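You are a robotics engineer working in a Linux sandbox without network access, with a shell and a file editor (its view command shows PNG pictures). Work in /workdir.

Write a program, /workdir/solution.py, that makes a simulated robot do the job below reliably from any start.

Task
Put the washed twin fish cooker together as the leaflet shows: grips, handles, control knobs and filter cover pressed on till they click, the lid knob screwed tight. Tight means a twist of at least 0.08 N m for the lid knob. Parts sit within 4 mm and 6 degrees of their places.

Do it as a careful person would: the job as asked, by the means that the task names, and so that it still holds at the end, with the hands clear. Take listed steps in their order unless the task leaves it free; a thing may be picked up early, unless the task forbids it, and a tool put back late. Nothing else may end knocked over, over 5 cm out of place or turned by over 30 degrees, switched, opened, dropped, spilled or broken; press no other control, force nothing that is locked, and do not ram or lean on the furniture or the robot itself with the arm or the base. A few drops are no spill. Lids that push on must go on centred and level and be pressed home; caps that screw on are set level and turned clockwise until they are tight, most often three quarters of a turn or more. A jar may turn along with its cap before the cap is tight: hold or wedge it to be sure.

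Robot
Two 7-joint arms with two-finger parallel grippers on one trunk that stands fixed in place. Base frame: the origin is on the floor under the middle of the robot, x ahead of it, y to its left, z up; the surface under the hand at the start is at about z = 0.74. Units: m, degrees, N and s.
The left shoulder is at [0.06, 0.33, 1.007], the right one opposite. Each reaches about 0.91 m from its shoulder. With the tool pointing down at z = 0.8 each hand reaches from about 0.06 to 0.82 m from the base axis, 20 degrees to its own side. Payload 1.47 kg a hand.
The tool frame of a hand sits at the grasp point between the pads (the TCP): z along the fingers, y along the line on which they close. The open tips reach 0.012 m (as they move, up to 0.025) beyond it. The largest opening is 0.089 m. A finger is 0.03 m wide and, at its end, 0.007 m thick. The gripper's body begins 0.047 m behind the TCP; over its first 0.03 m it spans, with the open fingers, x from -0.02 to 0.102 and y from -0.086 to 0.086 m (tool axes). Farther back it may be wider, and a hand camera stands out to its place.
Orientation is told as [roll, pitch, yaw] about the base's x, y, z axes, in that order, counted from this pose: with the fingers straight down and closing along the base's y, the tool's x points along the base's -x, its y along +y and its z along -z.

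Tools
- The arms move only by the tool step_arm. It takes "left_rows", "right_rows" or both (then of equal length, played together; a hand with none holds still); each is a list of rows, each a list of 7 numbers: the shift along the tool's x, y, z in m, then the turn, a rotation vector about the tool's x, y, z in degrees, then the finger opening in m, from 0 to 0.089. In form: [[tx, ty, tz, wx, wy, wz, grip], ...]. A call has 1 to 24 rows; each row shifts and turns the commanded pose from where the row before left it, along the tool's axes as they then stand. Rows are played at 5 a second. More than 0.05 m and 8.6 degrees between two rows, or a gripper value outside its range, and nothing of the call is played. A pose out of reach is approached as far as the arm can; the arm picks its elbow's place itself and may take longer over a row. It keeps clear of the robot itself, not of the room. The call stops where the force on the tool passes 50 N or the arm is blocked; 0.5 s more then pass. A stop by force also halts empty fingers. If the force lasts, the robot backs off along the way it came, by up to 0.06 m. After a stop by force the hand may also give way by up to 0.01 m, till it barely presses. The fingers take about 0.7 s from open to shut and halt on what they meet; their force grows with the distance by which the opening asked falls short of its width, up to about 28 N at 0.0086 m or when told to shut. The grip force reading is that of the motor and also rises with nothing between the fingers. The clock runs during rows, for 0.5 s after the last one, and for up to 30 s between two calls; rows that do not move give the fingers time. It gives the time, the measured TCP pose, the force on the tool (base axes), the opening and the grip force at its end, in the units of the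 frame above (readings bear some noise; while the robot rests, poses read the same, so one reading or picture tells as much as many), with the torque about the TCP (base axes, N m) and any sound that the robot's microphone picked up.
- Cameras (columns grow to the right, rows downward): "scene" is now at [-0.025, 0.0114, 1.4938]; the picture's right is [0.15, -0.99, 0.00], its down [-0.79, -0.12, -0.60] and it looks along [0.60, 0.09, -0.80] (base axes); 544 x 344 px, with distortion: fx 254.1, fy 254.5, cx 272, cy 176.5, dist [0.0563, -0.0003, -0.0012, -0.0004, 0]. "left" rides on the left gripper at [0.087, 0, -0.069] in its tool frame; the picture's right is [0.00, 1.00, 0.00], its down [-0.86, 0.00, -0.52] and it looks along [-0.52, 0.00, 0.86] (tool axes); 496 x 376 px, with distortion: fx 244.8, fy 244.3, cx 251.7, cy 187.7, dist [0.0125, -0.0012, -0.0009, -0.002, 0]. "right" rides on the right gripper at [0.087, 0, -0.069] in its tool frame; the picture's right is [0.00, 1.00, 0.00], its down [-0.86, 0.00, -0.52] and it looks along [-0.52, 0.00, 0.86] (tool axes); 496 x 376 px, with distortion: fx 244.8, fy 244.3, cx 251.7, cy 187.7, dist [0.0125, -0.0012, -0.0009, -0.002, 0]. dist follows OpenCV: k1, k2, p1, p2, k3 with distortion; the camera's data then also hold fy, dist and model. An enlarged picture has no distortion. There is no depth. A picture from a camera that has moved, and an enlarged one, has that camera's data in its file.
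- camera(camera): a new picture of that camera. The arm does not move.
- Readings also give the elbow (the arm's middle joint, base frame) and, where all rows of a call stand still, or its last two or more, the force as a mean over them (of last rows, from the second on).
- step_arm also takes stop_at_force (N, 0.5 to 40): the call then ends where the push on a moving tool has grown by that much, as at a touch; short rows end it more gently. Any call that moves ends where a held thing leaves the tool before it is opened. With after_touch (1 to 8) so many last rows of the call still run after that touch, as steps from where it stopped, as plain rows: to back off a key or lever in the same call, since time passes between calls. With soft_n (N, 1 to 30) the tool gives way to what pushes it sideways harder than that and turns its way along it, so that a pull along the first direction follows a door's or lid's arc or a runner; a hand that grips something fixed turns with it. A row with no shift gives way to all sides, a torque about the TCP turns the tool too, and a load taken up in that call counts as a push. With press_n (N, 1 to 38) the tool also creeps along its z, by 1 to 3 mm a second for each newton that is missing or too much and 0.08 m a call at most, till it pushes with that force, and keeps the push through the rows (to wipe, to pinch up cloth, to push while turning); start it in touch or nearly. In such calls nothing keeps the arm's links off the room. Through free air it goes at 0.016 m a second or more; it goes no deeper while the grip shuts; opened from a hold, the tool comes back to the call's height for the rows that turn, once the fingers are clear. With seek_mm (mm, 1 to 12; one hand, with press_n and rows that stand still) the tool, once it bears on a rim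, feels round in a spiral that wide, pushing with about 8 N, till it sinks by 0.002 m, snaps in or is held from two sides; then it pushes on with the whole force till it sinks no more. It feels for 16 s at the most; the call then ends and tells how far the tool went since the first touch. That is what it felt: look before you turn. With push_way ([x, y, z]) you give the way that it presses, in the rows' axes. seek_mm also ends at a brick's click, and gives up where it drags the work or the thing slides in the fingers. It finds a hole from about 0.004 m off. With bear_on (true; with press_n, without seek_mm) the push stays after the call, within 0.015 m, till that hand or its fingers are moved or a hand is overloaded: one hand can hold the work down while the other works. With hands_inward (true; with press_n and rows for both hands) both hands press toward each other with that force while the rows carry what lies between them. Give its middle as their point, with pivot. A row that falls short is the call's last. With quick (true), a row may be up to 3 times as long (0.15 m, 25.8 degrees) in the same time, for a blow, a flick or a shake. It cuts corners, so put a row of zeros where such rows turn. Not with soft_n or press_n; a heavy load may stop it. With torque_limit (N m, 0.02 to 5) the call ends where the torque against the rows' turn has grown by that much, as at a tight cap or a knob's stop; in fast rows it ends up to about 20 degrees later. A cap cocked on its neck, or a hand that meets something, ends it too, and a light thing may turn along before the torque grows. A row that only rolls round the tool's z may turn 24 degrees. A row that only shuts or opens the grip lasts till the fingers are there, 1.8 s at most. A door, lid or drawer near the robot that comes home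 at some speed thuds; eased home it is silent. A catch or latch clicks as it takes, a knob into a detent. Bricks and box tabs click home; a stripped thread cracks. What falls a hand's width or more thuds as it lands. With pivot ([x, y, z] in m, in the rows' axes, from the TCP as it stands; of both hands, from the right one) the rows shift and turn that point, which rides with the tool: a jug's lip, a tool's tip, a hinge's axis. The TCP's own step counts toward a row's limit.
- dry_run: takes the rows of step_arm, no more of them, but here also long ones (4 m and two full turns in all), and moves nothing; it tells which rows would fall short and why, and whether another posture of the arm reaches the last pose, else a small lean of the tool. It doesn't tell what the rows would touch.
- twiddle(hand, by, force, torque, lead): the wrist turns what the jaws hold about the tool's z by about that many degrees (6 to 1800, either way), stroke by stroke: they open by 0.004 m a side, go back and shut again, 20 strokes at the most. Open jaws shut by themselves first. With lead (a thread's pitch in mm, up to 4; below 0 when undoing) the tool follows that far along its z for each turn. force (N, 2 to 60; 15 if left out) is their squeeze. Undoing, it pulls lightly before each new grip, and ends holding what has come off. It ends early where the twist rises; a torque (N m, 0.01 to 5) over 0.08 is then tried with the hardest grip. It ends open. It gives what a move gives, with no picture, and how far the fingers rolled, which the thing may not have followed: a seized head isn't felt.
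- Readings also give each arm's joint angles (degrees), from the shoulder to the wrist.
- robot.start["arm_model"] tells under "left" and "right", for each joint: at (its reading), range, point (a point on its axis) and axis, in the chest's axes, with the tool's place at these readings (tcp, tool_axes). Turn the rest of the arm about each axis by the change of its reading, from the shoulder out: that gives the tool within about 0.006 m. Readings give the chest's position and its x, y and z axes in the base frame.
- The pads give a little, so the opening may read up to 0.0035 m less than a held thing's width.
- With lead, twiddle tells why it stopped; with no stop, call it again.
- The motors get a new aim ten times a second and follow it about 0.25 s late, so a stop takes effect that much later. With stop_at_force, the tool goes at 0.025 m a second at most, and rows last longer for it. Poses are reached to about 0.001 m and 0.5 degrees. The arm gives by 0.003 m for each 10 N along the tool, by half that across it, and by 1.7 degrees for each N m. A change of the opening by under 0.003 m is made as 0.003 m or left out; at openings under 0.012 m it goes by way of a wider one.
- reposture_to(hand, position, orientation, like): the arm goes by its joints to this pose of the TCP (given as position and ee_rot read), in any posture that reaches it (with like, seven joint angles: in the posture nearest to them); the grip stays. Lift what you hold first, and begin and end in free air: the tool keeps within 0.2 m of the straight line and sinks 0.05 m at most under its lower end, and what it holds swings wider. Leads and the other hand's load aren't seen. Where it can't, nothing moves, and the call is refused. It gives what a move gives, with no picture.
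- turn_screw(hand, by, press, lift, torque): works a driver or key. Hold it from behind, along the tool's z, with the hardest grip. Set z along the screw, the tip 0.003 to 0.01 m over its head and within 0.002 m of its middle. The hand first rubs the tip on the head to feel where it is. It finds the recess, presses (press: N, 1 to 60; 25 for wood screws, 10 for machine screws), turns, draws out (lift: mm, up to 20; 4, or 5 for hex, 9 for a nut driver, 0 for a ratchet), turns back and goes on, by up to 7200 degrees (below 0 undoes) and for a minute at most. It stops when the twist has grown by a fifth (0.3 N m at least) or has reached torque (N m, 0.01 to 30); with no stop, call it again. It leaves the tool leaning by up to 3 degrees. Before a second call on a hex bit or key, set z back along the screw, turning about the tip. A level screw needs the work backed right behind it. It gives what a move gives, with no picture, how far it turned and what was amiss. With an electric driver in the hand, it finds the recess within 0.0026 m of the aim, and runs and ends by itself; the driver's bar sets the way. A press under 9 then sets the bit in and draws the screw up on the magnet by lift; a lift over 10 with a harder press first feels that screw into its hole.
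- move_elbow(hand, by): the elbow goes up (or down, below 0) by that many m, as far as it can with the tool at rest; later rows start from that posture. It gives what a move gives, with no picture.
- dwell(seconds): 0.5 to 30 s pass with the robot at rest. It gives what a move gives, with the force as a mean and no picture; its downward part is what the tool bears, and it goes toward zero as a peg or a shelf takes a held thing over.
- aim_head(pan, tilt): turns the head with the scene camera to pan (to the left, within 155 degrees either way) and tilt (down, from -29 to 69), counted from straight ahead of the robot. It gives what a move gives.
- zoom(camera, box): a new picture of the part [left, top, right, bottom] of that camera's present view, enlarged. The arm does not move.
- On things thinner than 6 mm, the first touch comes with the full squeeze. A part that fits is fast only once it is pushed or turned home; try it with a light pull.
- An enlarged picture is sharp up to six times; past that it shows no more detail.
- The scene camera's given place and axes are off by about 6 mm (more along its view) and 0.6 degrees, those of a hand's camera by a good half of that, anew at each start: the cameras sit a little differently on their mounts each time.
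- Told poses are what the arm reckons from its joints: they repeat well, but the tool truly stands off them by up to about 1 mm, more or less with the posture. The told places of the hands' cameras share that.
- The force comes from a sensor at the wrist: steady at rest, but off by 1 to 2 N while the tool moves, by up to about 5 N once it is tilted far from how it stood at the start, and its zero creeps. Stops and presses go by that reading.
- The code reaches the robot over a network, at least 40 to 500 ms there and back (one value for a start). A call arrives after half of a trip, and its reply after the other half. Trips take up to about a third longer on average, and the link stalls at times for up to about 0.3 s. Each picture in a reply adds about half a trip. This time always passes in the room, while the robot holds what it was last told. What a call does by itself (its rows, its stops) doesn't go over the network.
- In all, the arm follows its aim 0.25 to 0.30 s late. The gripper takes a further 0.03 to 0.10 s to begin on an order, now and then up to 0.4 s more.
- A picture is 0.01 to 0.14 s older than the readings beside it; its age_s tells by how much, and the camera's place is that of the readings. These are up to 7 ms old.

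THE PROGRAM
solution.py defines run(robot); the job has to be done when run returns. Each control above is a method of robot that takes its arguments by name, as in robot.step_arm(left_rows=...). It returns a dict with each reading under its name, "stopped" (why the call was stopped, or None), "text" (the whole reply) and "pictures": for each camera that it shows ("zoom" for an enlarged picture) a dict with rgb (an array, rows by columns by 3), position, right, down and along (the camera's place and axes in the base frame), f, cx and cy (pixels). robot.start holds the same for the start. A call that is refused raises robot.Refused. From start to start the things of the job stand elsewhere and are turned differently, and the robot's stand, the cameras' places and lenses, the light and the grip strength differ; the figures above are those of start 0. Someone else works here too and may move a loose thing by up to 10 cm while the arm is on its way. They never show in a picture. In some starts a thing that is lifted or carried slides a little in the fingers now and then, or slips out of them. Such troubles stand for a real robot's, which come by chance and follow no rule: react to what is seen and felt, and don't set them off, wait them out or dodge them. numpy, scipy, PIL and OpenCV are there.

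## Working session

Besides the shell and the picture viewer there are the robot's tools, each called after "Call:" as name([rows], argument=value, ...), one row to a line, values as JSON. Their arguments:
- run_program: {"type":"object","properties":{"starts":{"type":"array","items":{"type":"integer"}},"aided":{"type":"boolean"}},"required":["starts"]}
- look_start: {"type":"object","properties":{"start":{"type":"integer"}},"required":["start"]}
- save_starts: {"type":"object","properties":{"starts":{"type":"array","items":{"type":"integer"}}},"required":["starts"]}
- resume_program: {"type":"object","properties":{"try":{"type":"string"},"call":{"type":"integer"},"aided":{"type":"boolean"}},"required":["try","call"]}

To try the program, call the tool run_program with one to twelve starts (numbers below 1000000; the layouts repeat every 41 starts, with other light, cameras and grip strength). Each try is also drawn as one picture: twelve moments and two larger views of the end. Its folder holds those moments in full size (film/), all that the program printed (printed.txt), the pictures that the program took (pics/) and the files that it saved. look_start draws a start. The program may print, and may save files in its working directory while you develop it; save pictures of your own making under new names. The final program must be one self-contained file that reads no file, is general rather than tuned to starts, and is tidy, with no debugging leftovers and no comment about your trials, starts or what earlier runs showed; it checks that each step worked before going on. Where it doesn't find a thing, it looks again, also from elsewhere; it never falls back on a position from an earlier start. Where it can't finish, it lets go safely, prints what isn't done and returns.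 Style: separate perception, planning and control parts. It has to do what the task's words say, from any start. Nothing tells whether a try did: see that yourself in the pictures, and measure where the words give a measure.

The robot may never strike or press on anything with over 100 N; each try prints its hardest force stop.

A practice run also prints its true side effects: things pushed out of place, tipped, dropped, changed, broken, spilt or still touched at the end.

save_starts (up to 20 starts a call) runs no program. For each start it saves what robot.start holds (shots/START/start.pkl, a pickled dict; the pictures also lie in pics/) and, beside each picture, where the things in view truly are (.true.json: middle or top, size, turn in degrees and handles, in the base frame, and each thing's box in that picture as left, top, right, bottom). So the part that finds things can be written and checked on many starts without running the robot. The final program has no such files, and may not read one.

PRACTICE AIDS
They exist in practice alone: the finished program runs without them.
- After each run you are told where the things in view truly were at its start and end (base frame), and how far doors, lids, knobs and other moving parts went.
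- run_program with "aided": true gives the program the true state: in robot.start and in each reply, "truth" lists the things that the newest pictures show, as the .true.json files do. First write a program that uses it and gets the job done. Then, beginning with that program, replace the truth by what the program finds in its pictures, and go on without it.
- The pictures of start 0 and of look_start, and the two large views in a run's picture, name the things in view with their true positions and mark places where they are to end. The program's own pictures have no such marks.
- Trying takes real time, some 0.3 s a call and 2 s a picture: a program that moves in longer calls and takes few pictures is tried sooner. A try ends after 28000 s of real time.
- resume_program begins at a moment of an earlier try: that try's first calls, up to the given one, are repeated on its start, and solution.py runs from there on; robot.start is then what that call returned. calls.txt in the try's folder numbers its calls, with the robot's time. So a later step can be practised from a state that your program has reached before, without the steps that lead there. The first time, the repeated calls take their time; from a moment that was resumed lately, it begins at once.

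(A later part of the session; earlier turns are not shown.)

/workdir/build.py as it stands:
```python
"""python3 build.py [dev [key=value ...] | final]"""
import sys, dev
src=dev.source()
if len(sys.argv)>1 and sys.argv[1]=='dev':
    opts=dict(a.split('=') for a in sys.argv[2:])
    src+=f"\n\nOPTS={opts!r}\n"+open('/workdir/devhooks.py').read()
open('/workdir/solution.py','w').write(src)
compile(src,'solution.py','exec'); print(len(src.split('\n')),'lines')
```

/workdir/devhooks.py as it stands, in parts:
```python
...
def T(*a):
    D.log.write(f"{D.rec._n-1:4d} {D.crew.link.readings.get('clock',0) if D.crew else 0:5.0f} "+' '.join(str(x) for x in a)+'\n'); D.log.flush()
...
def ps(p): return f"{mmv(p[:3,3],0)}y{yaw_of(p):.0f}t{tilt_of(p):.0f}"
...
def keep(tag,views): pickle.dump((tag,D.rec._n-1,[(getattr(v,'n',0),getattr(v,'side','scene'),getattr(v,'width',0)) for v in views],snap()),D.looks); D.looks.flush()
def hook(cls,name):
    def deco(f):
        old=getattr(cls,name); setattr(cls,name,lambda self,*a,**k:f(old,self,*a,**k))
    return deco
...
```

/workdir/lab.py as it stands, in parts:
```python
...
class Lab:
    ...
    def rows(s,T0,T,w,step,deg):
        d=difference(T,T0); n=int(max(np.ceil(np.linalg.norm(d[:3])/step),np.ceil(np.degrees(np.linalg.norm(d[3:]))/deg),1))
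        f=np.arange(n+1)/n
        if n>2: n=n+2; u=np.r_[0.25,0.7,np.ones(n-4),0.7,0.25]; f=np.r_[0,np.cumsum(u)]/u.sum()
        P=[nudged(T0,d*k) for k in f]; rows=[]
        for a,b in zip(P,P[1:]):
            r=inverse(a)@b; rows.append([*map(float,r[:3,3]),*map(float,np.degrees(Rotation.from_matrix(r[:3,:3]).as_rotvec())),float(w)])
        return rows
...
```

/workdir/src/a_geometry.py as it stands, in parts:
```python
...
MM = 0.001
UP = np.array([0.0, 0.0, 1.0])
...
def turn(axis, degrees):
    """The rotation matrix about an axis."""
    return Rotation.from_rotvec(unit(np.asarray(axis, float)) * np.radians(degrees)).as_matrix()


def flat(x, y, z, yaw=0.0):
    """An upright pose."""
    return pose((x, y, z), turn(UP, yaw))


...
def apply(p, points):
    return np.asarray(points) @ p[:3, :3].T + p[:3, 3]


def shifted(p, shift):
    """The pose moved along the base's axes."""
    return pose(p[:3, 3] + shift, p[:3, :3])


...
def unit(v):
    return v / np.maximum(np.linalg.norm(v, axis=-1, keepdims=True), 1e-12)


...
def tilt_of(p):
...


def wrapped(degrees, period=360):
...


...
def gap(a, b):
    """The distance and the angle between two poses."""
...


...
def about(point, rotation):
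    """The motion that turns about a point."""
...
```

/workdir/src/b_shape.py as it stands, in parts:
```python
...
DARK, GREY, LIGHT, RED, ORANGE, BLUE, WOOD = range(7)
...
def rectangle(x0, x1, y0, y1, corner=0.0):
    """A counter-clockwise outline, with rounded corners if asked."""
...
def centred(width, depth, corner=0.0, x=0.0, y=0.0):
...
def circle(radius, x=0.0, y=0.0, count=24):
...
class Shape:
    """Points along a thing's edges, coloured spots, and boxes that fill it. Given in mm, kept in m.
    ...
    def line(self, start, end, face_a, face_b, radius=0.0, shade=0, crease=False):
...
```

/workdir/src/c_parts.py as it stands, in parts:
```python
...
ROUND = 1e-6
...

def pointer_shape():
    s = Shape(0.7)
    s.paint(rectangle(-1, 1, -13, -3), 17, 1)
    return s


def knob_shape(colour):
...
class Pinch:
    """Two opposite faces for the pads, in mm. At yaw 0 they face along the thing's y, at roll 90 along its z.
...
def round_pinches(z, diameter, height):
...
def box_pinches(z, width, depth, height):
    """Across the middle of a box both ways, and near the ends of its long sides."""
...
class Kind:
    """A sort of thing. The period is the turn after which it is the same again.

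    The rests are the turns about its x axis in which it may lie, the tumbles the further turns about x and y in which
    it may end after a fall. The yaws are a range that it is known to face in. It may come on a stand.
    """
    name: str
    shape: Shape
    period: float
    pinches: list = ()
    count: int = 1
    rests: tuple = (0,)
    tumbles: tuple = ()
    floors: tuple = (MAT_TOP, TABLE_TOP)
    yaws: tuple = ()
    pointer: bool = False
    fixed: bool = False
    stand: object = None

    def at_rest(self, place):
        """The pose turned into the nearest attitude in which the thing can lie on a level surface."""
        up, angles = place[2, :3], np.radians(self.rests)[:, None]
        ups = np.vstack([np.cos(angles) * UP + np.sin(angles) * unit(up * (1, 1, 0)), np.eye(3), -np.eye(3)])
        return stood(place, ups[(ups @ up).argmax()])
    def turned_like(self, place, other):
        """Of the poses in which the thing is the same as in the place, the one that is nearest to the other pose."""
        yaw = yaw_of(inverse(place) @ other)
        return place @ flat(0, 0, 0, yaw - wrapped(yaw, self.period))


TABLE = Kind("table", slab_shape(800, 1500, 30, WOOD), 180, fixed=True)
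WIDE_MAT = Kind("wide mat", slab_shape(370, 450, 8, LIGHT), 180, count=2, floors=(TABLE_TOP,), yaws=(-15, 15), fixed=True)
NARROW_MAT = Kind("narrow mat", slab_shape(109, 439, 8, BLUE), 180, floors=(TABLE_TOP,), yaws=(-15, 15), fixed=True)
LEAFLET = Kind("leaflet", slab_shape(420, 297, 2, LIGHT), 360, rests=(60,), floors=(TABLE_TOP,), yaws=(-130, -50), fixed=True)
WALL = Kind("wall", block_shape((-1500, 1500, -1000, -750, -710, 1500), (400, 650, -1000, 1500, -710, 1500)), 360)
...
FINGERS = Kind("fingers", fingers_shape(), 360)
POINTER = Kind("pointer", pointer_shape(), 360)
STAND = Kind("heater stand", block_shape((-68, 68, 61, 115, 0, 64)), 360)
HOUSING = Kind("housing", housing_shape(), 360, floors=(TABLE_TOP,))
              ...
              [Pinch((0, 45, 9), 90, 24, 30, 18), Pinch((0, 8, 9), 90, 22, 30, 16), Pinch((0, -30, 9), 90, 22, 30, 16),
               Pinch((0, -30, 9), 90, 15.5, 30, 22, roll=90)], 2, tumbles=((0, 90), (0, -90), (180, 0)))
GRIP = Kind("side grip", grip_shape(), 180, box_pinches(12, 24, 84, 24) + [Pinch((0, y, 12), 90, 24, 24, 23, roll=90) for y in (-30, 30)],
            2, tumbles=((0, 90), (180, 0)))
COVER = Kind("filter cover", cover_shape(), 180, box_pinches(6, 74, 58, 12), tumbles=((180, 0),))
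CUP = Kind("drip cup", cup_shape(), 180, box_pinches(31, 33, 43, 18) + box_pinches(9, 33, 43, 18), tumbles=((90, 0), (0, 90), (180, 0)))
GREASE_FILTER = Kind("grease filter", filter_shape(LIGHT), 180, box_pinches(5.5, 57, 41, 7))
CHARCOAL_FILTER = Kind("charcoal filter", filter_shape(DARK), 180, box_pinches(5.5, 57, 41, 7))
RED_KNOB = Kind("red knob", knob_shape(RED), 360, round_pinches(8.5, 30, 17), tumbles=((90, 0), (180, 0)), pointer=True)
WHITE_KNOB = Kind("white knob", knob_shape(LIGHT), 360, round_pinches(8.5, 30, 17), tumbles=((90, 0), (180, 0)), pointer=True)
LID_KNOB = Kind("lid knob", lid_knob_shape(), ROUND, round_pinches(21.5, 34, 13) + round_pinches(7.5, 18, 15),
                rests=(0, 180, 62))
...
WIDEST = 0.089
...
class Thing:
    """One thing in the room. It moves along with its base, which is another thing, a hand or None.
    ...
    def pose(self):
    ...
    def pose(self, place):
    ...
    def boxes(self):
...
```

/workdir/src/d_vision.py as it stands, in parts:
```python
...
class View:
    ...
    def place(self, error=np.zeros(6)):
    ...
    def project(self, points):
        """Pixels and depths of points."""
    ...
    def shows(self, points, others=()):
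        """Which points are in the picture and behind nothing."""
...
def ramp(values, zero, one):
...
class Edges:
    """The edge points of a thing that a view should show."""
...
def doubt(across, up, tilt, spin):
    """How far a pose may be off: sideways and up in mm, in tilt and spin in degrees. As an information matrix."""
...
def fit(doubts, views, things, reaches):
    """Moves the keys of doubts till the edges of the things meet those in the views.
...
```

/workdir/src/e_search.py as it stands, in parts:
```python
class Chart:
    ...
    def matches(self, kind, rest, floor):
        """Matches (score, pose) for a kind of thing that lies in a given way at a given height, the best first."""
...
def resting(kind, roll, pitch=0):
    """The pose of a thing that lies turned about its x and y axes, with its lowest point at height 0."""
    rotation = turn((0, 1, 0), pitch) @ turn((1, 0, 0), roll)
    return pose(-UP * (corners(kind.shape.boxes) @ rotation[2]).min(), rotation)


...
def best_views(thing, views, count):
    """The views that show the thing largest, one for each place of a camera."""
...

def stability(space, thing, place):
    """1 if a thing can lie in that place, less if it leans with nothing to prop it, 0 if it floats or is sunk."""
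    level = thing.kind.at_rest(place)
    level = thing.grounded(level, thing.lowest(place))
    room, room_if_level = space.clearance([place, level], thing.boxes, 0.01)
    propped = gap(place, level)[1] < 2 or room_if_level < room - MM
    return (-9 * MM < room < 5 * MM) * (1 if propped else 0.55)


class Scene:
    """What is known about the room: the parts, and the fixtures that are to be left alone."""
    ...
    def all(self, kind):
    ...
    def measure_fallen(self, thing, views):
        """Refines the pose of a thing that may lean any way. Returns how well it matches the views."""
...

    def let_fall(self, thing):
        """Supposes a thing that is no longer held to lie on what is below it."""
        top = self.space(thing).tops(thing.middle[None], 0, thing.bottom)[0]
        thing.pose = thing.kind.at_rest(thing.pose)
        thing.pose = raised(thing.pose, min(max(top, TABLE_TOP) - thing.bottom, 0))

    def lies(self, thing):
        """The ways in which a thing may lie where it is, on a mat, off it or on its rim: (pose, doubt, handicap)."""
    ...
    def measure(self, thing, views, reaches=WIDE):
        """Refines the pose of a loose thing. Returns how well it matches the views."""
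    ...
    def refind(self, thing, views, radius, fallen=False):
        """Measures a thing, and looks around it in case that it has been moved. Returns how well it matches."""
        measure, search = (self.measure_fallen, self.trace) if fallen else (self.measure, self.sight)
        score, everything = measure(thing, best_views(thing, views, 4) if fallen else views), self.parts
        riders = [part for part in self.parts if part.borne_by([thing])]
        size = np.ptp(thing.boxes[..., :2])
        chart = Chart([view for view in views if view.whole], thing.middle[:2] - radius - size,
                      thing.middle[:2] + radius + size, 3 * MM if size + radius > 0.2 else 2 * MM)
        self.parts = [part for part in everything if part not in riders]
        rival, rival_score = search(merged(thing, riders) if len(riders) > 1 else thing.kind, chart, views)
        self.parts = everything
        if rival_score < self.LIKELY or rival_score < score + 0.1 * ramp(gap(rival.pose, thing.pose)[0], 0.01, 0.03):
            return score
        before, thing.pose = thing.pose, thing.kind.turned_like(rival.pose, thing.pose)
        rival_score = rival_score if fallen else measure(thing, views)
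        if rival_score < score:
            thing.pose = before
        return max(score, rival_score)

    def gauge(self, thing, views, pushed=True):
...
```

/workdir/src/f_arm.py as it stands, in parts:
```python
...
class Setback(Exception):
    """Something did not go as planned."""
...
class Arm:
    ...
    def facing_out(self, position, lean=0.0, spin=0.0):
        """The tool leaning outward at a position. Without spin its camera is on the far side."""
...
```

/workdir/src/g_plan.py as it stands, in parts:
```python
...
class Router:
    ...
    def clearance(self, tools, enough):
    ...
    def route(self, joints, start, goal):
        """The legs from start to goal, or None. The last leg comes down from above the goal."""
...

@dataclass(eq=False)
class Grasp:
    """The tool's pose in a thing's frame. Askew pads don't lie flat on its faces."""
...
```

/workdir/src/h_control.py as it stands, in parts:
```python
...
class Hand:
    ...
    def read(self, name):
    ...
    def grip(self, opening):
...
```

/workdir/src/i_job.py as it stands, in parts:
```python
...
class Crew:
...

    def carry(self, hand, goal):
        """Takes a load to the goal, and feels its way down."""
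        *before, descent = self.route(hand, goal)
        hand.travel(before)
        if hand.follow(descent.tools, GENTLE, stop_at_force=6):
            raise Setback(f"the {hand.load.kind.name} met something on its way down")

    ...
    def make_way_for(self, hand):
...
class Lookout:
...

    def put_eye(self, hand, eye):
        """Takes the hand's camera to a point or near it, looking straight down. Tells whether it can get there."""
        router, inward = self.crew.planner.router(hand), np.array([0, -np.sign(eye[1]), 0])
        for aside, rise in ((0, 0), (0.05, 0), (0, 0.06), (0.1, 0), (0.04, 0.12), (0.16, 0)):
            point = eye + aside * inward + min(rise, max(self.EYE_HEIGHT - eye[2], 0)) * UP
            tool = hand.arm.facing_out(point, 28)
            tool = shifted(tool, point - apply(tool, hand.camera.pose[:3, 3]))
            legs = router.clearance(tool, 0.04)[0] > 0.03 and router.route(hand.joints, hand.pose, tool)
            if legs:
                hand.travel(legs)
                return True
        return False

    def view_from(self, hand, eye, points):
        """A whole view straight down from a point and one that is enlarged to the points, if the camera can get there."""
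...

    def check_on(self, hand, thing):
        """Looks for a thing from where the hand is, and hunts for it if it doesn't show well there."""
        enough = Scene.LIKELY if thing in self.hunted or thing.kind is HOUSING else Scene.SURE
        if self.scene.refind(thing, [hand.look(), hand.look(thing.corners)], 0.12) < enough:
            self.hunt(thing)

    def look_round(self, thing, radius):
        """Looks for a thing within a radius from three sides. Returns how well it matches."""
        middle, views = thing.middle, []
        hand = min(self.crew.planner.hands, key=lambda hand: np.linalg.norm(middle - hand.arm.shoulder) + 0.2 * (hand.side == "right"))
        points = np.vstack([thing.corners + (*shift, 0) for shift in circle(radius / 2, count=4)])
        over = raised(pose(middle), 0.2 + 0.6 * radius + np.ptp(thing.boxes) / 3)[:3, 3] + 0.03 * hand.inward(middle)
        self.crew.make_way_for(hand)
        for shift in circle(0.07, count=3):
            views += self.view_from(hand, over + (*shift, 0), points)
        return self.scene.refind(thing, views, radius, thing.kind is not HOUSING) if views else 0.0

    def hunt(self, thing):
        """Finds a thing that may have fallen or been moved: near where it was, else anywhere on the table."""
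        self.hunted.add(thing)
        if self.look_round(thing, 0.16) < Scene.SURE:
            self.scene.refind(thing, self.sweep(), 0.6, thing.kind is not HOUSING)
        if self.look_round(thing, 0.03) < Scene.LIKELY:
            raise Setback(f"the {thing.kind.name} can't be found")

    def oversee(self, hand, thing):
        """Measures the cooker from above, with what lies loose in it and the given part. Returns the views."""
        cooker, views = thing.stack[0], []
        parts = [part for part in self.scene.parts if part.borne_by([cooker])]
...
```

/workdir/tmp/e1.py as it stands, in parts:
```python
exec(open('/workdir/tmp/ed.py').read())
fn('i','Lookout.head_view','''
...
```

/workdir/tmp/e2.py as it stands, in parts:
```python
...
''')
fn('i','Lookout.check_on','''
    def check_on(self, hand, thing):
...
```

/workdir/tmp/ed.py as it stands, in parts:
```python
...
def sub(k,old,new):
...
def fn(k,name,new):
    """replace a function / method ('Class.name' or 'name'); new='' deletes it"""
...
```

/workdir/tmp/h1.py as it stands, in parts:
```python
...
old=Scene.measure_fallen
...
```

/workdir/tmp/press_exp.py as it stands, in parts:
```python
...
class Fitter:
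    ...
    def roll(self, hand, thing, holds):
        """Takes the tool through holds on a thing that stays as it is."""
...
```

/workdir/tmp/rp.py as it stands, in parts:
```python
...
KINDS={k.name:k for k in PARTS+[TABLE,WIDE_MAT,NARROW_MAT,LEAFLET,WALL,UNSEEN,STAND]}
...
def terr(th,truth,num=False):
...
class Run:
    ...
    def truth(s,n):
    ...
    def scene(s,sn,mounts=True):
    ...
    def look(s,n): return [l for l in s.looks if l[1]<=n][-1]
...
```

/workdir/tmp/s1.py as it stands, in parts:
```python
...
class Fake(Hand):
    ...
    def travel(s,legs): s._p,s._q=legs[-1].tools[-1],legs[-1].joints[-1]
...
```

View /workdir/tmp/m.png

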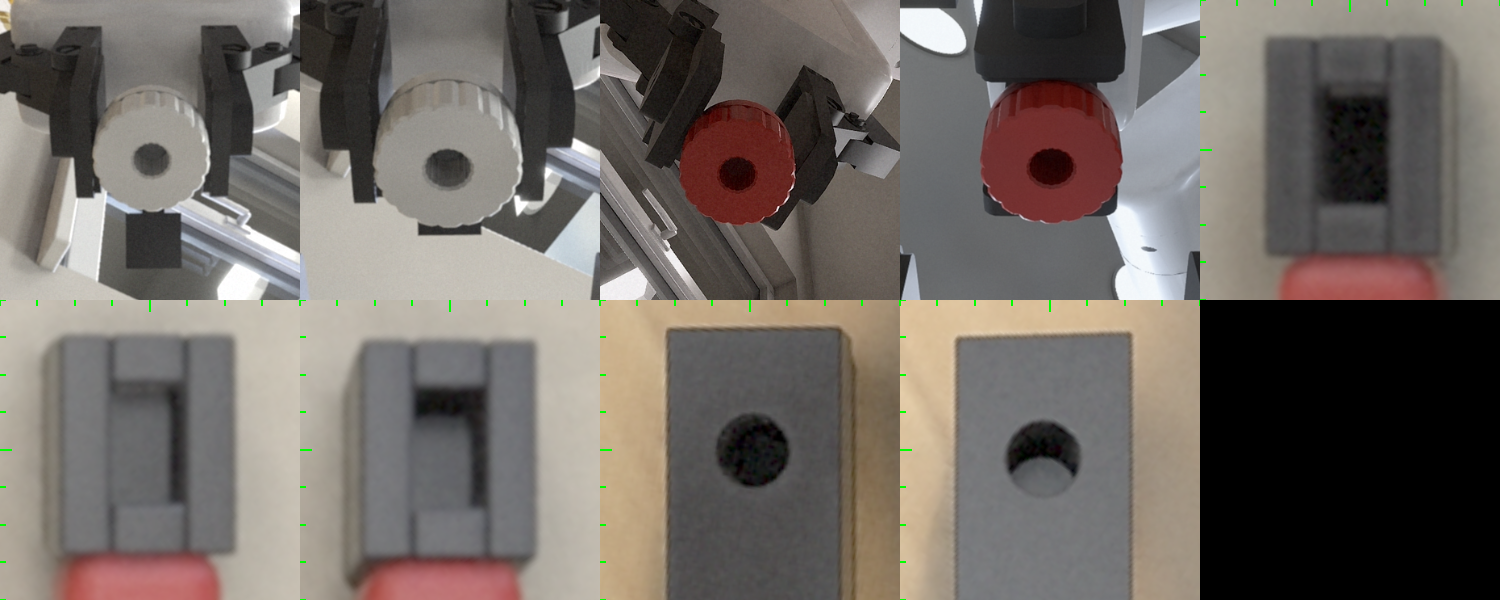

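```bash
cd /workdir/tmp; grep -n "def facing_out" -A10 ../src/f_arm.py; cat > e9.py <<'E'
exec(open('/workdir/tmp/ed.py').read())
fn('b','Shape.paint','''
    def paint(self, outline, z, shade, face=UP):
        """The border of a mark on a level face."""
        for a, b in zip(outline, np.roll(outline, -1, 0)):
            out = unit(np.array([b[1] - a[1], a[0] - b[0], 0.0]))
            self.line([*a, z], [*b, z], unit(face + 0.05 * out), face, 0.0, shade, True)
''')
fn('c','pointer_shape','''
def mark_shape(z, shade, *outlines):
    """Marks on a thing's top or, at height 0, holes in its underside."""
    s = Shape(0.7)
    for outline in outlines:
        s.paint(outline, z, shade, UP if z else -UP)
    return s
''')
sub('c','POINTER = Kind("pointer", pointer_shape(), 360)','''POINTER = Kind("pointer", mark_shape(17, 1, rectangle(-1, 1, -13, -3)), 360)
PIN_HOLES = Kind("pin holes", mark_shape(0, 1, circle(4.9, 0, -25), circle(4.9, 0, 25)), 180)
SHAFT_HOLE = Kind("shaft hole", mark_shape(0, 1, circle(4.4)), ROUND)
SOCKET = Kind("socket", mark_shape(0, 1, centred(9.8, 16.2, 0, 0, 45.3)), 360)
SLOTS = Kind("slots", mark_shape(12, -1, *[centred(4.3, 38.3, 0, x) for x in (-17.4, 0, 17.4)]), 180)
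MOUTH = Kind("mouth", mark_shape(40, 0, centred(27.6, 37.3)), 180)''')
sub('c','''    it may end after a fall. The yaws are a range that it is known to face in. It may come on a stand.
''','''    it may end after a fall. After the turns of its twins it has the same outline, and only its mark tells them apart.
    The yaws are a range that it is known to face in. It may come on a stand.
''')
sub('c','''    tumbles: tuple = ()
''','''    tumbles: tuple = ()
    twins: tuple = ((0, 180),)
    mark: object = None
''')
sub('c','''        return place @ flat(0, 0, 0, yaw - wrapped(yaw, self.period))
''','''        return place @ flat(0, 0, 0, yaw - wrapped(yaw, self.period))

    def look_alikes(self, place):
        """The pose, and those in which the thing has the same outline."""
        middle = (self.shape.boxes[:, 0].min(0) + self.shape.boxes[:, 1].max(0)) / 2
        return [place] + [place @ about(middle, tumbled(*twin)) for twin in self.twins if self.mark]
''')
sub('c','''@dataclass(eq=False)
class Kind:''','''def tumbled(roll, pitch):
    return turn((0, 1, 0), pitch) @ turn((1, 0, 0), roll)


@dataclass(eq=False)
class Kind:''')
sub('c','''Pinch((0, -30, 9), 90, 15.5, 30, 22, roll=90)], 2, tumbles=((0, 90), (0, -90), (180, 0)))''','''Pinch((0, -30, 9), 90, 15.5, 30, 22, roll=90)], 2, tumbles=((0, 90), (0, -90), (180, 0)), mark=SOCKET)''')
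sub('c','''            2, tumbles=((0, 90), (180, 0)))''','''            2, tumbles=((0, 90), (180, 0)), twins=((0, 90), (0, 180), (0, 270)), mark=PIN_HOLES)''')
sub('c','''box_pinches(6, 74, 58, 12), tumbles=((180, 0),))''','''box_pinches(6, 74, 58, 12), tumbles=((180, 0),), mark=SLOTS)''')
sub('c''','''box_pinches(9, 33, 43, 18), tumbles=((90, 0), (0, 90), (180, 0)))''','''box_pinches(9, 33, 43, 18),
           tumbles=((90, 0), (0, 90), (180, 0)), twins=((90, 0), (180, 0), (270, 0)), mark=MOUTH)''')
sub('c','''RED_KNOB = Kind("red knob", knob_shape(RED), 360, round_pinches(8.5, 30, 17), tumbles=((90, 0), (180, 0)), pointer=True)
WHITE_KNOB = Kind("white knob", knob_shape(LIGHT), 360, round_pinches(8.5, 30, 17), tumbles=((90, 0), (180, 0)), pointer=True)
''','''RED_KNOB, WHITE_KNOB = (Kind(name, knob_shape(colour), 360, round_pinches(8.5, 30, 17), tumbles=((90, 0), (180, 0)),
                             mark=SHAFT_HOLE, pointer=True) for name, colour in (("red knob", RED), ("white knob", LIGHT)))
''')
sub('e','''    rotation = turn((0, 1, 0), pitch) @ turn((1, 0, 0), roll)
''','''    rotation = tumbled(roll, pitch)
''')
sub('e','''def stability(space, thing, place):''','''def mark_evidence(mark, views, things):
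    """Above 0 if the views show the mark, below 0 if they should and don't, 0 if none of them faces it."""
    fit({mark: doubt(0.7, 0.7, 1, 2)}, views, things, (2, 1.5, 1))
    face, total = mark.pose[:3, :3] @ mark.kind.shape.rows[0, 9:12], 0.0
    for view in views:
        edges = Edges(mark, view, things)
        if len(edges.local) > 3:
            facing = ramp(face @ unit(view.eye - mark.pose[:3, 3]), 0.15, 0.6)
            total += facing * (edges.measure(MM)[3] - 0.2).sum() / len(mark.kind.shape.rows)
    return total


def stability(space, thing, place):''')
sub('e','''    def let_fall(self, thing):''','''    def tell_twins(self, thing, views):
        """Of the poses in which a fallen thing has the same outline, takes the one that fits where its mark shows."""
        places, others = thing.kind.look_alikes(thing.pose), [part for part in self.parts if part is not thing]
        if len(places) > 1:
            scores = [mark_evidence(Thing(thing.kind.mark, place), views, others) + 0.02 * place[2, 2] for place in places]
            if max(scores) > scores[0] + 0.08:
                thing.pose = places[np.argmax(scores)]
                self.measure_fallen(thing, views)

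    def let_fall(self, thing):''')
sub('e','''        if rival_score < self.LIKELY or rival_score < score + 0.1 * ramp(gap(rival.pose, thing.pose)[0], 0.01, 0.03):
            return score
        before, thing.pose = thing.pose, thing.kind.turned_like(rival.pose, thing.pose)
        rival_score = rival_score if fallen else measure(thing, views)
        if rival_score < score:
            thing.pose = before
        return max(score, rival_score)
''','''        if rival_score >= self.LIKELY:
            before = thing.pose
            twin = max(thing.kind.look_alikes(rival.pose), key=lambda place: place[2, 2] * before[2, 2] + place[2, :3] @ before[2, :3])
            unlike = max(ramp(gap(twin, before)[0], 0.01, 0.03), fallen * ramp(abs(tilt_of(twin) - tilt_of(before)), 15, 45))
            if rival_score >= score + 0.1 * unlike:
                thing.pose = thing.kind.turned_like(twin, before)
                rival_score = rival_score if fallen else measure(thing, views)
                thing.pose, score = (thing.pose, rival_score) if rival_score >= score else (before, score)
        if fallen:
            self.tell_twins(thing, best_views(thing, views, 4))
        return score
''')
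fn('i','Lookout.check_on','''
    def check_on(self, hand, thing):
        """Looks for a thing from where the hand is, and hunts for it if it doesn't show well there."""
        hunted, views = thing in self.hunted, [hand.look(), hand.look(thing.corners)]
        if self.scene.refind(thing, views, 0.12, hunted and tilt_of(thing.pose) > 5) < (Scene.LIKELY if hunted else Scene.SURE):
            self.hunt(thing)

    def nearest_hand(self, thing):
        """The hand that is best placed to look at a thing, with the other one out of its way."""
        hand = min(self.crew.planner.hands,
                   key=lambda hand: np.linalg.norm(thing.middle - hand.arm.shoulder) + 0.2 * (hand is self.crew.right))
        self.crew.make_way_for(hand)
        return hand
''')
fn('i','Lookout.look_round','''
    def look_round(self, thing, radius):
        """Looks for a thing within a radius from three sides. Returns how well it matches."""
        hand, middle, views = self.nearest_hand(thing), thing.middle, []
        points = np.vstack([thing.corners + (*shift, 0) for shift in circle(radius / 2, count=4)])
        over = middle + (0.2 + 0.6 * radius + np.ptp(thing.boxes) / 3) * UP + 0.03 * hand.inward(middle)
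        for shift in circle(0.07, count=3):
            views += self.view_from(hand, over + (*shift, 0), points)
        return self.scene.refind(thing, views, radius, thing.kind is not HOUSING) if views else 0.0

    def inspect(self, thing):
        """Looks at the sides of a fallen thing, for the mark that tells which way up it lies."""
        hand, views = self.nearest_hand(thing), []
        hand.grip(WIDEST)
        for spin in (-135, -45, 45, 135):
            for back, lean in ((0.08, 0), (0.08, 20), (0.16, 10)):
                tool = hand.arm.facing_out(thing.middle, lean, spin) @ pose((0, 0, -back))
                if self.crew.try_to_reach(hand, tool, 0.02):
                    views.append(hand.look(thing.corners))
                    break
        self.scene.tell_twins(thing, views)
''')
sub('i','''            raise Setback(f"the {thing.kind.name} can't be found")

    def oversee''','''            raise Setback(f"the {thing.kind.name} can't be found")
        if thing.kind.mark:
            self.inspect(thing)

    def oversee''')
fn('i','Lookout.put_eye','''
    def put_eye(self, hand, eye):
        """Takes the hand's camera to a point or near it, looking straight down. Tells whether it can get there."""
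        inward = np.array([0, -np.sign(eye[1]), 0])
        for aside, rise in ((0, 0), (0.05, 0), (0, 0.06), (0.1, 0), (0.04, 0.12), (0.16, 0)):
            point = eye + aside * inward + min(rise, max(self.EYE_HEIGHT - eye[2], 0)) * UP
            tool = hand.arm.facing_out(point, 28)
            if self.crew.try_to_reach(hand, shifted(tool, point - apply(tool, hand.camera.pose[:3, 3])), 0.03):
                return True
        return False
''')
sub('i','''    def carry(self, hand, goal):''','''    def try_to_reach(self, hand, goal, room):
        """Goes to a pose if there is that much room around it and a plain route to it. Tells whether it did."""
        router = self.planner.router(hand)
        legs = router.clearance(goal, room + 0.01)[0] > room and router.route(hand.joints, hand.pose, goal)
        if legs:
            hand.travel(legs)
        return bool(legs)

    def carry(self, hand, goal):''')
E
python e9.py; cat > u3.py <<'E'
from rp import *
for run in sorted(glob.glob('/workdir/runs/033_*')):
    R=Run(run.split('/')[-1])
    for l in R.looks:
        if not l[0].startswith('hunt') or not l[2]: continue
        name=l[0][5:]; S=R.scene(l[3]); V=[R.view(n) for n,_,_ in l[2]]; Z=[v for v in V if not v.whole]
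        if not Z: continue
        t=min(S.all(KINDS[name]),key=lambda t:np.linalg.norm(Z[0].project(t.middle)[0]-Z[0].size/2))
        B=best_views(t,V,4); o=[p for p in S.parts if p is not t]
        print(run[-3:],l[1],name,len(B),terr(t,R.truth(l[1])),[(round(tilt_of(p)),round(float(mark_evidence(Thing(t.kind.mark,p),B,o)),2)) for p in t.kind.look_alikes(t.pose)])
E
python u3.py
```

```text
130:    def facing_out(self, position, lean=0.0, spin=0.0):
131-        """The tool leaning outward at a position. Without spin its camera is on the far side."""
132-        rotation = turn(UP, heading(position - self.shoulder)) @ turn((0, 1, 0), -lean) @ turn(UP, 180 - spin)
133-        return pose(position, rotation) @ DOWN
134-
135-    def arc(self, start, goal, count=0):
136-        """Poses round the shoulder from start to goal, with the wrist turned the way that its range allows."""
137-        ends = []
138-        for tool in (start, goal):
139-            out = tool[:3, 3] - self.shoulder
140-            relative = inverse(self.facing_out(tool[:3, 3])) @ tool
t82 59 white knob 3 ERR(0.4 -0.2 0.6)y-0.0t0/0 [(0, 0.0), (180, -0.51)]
t82 111 handle 3 ERR(0.3 -0.2 -1.1)y0.2t1/0 [(1, 0.0), (179, -0.59)]
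t82 166 handle 3 ERR(0.2 -0.2 -0.5)y-179.8t1/180 [(1, 0.0), (179, 1.3)]
t82 223 handle 3 ERR(0.3 -0.4 -1.0)y-0.3t0/0 [(0, 0.0), (180, -0.6)]
t82 238 drip cup 3 ERR(0.7 -0.1 0.2)y0.5t0/0 [(0, 1.78), (90, 0.0), (180, 0.0), (90, 0.29)]
t82 292 drip cup 3 ERR(-0.1 -0.3 0.4)y-0.3t180/180 [(180, 0.0), (90, 0.0), (0, 0.04), (90, 0.0)]
t82 344 drip cup 3 ERR(-0.6 0.1 0.5)y-0.0t0/0 [(0, 1.76), (90, 0.0), (180, 0.0), (90, 0.0)]
t86 64 filter cover 3 ERR(0.4 -0.8 -0.9)y0.3t0/0 [(0, 1.77), (180, 0.0)]
t86 105 filter cover 1  [(180, 0.0), (0, -0.19)]
t86 159 filter cover 3 ERR(0.1 -0.5 -0.2)y-0.2t6/5 [(6, 1.26), (174, 0.0)]
t86 174 handle 3 ERR(0.2 0.2 -0.2)y0.1t1/0 [(1, 0.0), (179, -0.57)]
t86 223 handle 2 ERR(0.4 0.2 0.2)y180.0t1/180 [(1, 0.0), (179, 0.54)]
t86 271 handle 1 ERR(0.8 0.2 -0.7)y-0.3t0/0 [(0, 0.0), (180, -0.13)]
t86 281 side grip 2 ERR(-1.2 0.6 0.6)y0.2t0/0 [(0, 0.0), (90, 0.0), (180, -0.34), (90, 0.0)]
t86 334 side grip 2  [(4, 0.0), (94, 0.0), (176, 0.6), (86, 0.0)]
t86 393 side grip 3 ERR(-0.4 0.6 0.9)y0.1t1/0 [(1, 0.0), (91, 0.02), (179, -0.53), (89, 0.0)]
t87 58 red knob 3 ERR(2.4 -1.2 1.8)y-0.6t1/0 [(1, 0.0), (179, -0.54)]
t90 60 red knob 3 ERR(-0.4 -0.3 1.3)y0.1t0/0 [(0, 0.0), (180, -0.53)]
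t91 59 white knob 3 ERR(-0.3 0.7 1.3)y-0.2t0/0 [(0, 0.0), (180, -0.48)]
```

```bash
cd /workdir/tmp; cat > e9.py <<'E'
exec(open('/workdir/tmp/ed.py').read())
sub('e','[3] - 0.2).sum()','[3] - 0.3).sum()')
sub('e','key=lambda place: place[2, 2] * before[2, 2] + place[2, :3] @ before[2, :3])','key=lambda place: place[:3, 2] @ before[:3, 2])')
E
python e9.py; cd ..; cat >> devhooks.py <<'E'
@hook(Scene,'tell_twins')
def _(old,self,t,views):
    b=t.pose; old(self,t,views)
    if t.kind.mark: T('  twins',len(views),ps(b),'->',ps(t.pose),terr(t)); keep('twins '+t.kind.name,views)
E
python build.py final; python -m pyflakes solution.py 2>&1 | head; python build.py dev secs=5400 cap=14; cd tmp; OMP_NUM_THREADS=1 python plantest.py 3 | tail -3 | cut -c1-300; OMP_NUM_THREADS=1 python h1.py 033_start82 151 166 handle | tail -5 | cut -c1-200
```

```text
2786 lines
python3.13: No module named pyflakes
2954 lines
   0.04 (497 172 782)y19t180 -> (497 170 782)y19t180 thru 0.52 col 0.42
   0.14 (551 115 822)y-83t180 -> (552 120 824)y-81t180 thru 0.44 col 0.42
   0.11 (539 82 822)y96t180 -> (544 80 827)y99t151 thru 0.00 col 0.09
   0.20 (500 157 822)y0t180 -> (501 156 823)y11t157 thru 0.10 col 0.36
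0.00 (768 -14 747)y0t0 ERR(0.6 -0.6 -0.7)y0.2t0/0 13s
Traceback (most recent call last):
  File "/workdir/tmp/plantest.py", line 55, in <module>
    R,H,S,P=surveyed(r); print(r[-2:],' '.join(play(H,S,P)),flush=True)
            ~~~~~~~~^^^
  File "/workdir/tmp/plantest.py", line 51, in surveyed
    R=Run(r); H,S,P=setup(R,first_state(R))
  File "/workdir/tmp/rp.py", line 26, in __init__
    s.dir=dev.folder(run); s.C=dev.calls(run,False); s.start=int(s.dir.split('start')[-1].split('_')[0])
          ~~~~~~~~~~^^^^^
  File "/workdir/dev.py", line 24, in folder
    def folder(run): return sorted(glob.glob(f'/workdir/runs/{run}')+glob.glob(f'/workdir/runs/{run}_*'))[0]
                            ~~~~~~~~~~~~~~~~~~~~~~~~~~~~~~~~~~~~~~~~~~~~~~~~~~~~~~~~~~~~~~~~~~~~~~~~~~~~~^^^
IndexError: list index out of range
Traceback (most recent call last):
  File "/workdir/tmp/h1.py", line 15, in <module>
    tile([crop(v,S.parts,th,300) for v in best_views(th,views,4)],4)
    ~~~~^^^^^^^^^^^^^^^^^^^^^^^^^^^^^^^^^^^^^^^^^^^^^^^^^^^^^^^^^^^^
  File "/workdir/tmp/rp.py", line 68, in tile
    h=max(i.shape[0] for i in ims); w=max(i.shape[1] for i in ims); rows=-(-len(ims)//cols); out=np.zeros((rows*h,cols*w,3),'u1')
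ValueError: max() iterable argument is empty
```

```bash
cd /workdir/tmp; cat pt.sh; cat h1.py; OMP_NUM_THREADS=1 python plantest.py 031_start44 | tail -3 | cut -c1-300; python - <<'E'
import ast,builtins
src=open('/workdir/solution.py').read().split('\n\nOPTS=')[0]
t=ast.parse(src); defined=set(dir(builtins))
for n in ast.walk(t):
    if isinstance(n,(ast.FunctionDef,ast.ClassDef)): defined.add(n.name)
    elif isinstance(n,ast.Name) and isinstance(n.ctx,ast.Store): defined.add(n.id)
    elif isinstance(n,ast.arg): defined.add(n.arg)
    elif isinstance(n,ast.alias): defined.add((n.asname or n.name).split('.')[0])
    elif isinstance(n,ast.ExceptHandler) and n.name: defined.add(n.name)
print({n.id for n in ast.walk(t) if isinstance(n,ast.Name) and n.id not in defined})
E
```

```text
#!/bin/bash
cd /workdir/tmp
printf '%s\n' 029_start41 029_start42 029_start43 031_start44 029_start45 031_start46 030_start47 031_start48 031_start49 031_start50 031_start51 031_start52 031_start53 030_start54 031_start55 031_start56 030_start57 030_start58 031_start59 031_start60 | OMP_NUM_THREADS=1 OPENBLAS_NUM_THREADS=1 xargs -P $(nproc) -n 2 python plantest.py | sort
"""hunt offline: RUN first last kindname : uses pictures in that call range"""
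from rp import *
R=Run(sys.argv[1]); a,b=map(int,sys.argv[2:4]); name=sys.argv[4]
sn=R.look(a)[3]; S=R.scene(sn); views=[R.view(n) for n in R.pics(a,b)]
print([(v.n,v.side[0],v.whole,mmv(v.eye,0)) for v in views])
th=[t for t in S.parts if t.kind.name==name and t.base is None][0]
if len(sys.argv)>5: th.pose=flat(*[float(x)*MM for x in sys.argv[5:8]],yaw_of(th.pose))
S.let_fall(th); print('guess',ps(th.pose))
old=Scene.measure_fallen
def mf(self,t,v):
    p=t.pose; s=old(self,t,v); print(f'   {s:.2f}',ps(p),'->',ps(t.pose),f'thru {showing_through(t,v,self.parts):.2f} col {colour_match(t,v,self.parts):.2f}'); return s
Scene.measure_fallen=mf
t=time.time(); s=S.refind(th,views,0.16,True); truth=sum([R.truth(v.n) for v in views],[])
print(f'{s:.2f}',ps(th.pose),terr(th,truth),f'{time.time()-t:.0f}s')
tile([crop(v,S.parts,th,300) for v in best_views(th,views,4)],4)
import plantest as PT
H,S2,P=PT.setup(R,sn); P.scene=S
step=[s for s in STEPS if s.part is th.kind][0]; base=S.all(step.base)[0]
for h in H: print(h.side,[(round(c,1),round(180-tilt_of(th.pose@g.hold)),g.pinch.centre,g.pinch.yaw,round(o*1000)) for c,g,o in P.picks(h,th,grasps_of(th.kind))[:4]])
try: p=P.transfer(th,step,base.pose@pose(np.array(step.seat)*MM),True); print(p.hand.side,p.final,ps(p.place))
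except Setback as e: print(e)
44 l ls+l ls+NOSKIM+l l l ls+NOSKIM+l l rs+NOSKIM+l l l l l l rs+l rs+l rp+NOSKIM+NOSKIM+l rs+l
set()
```

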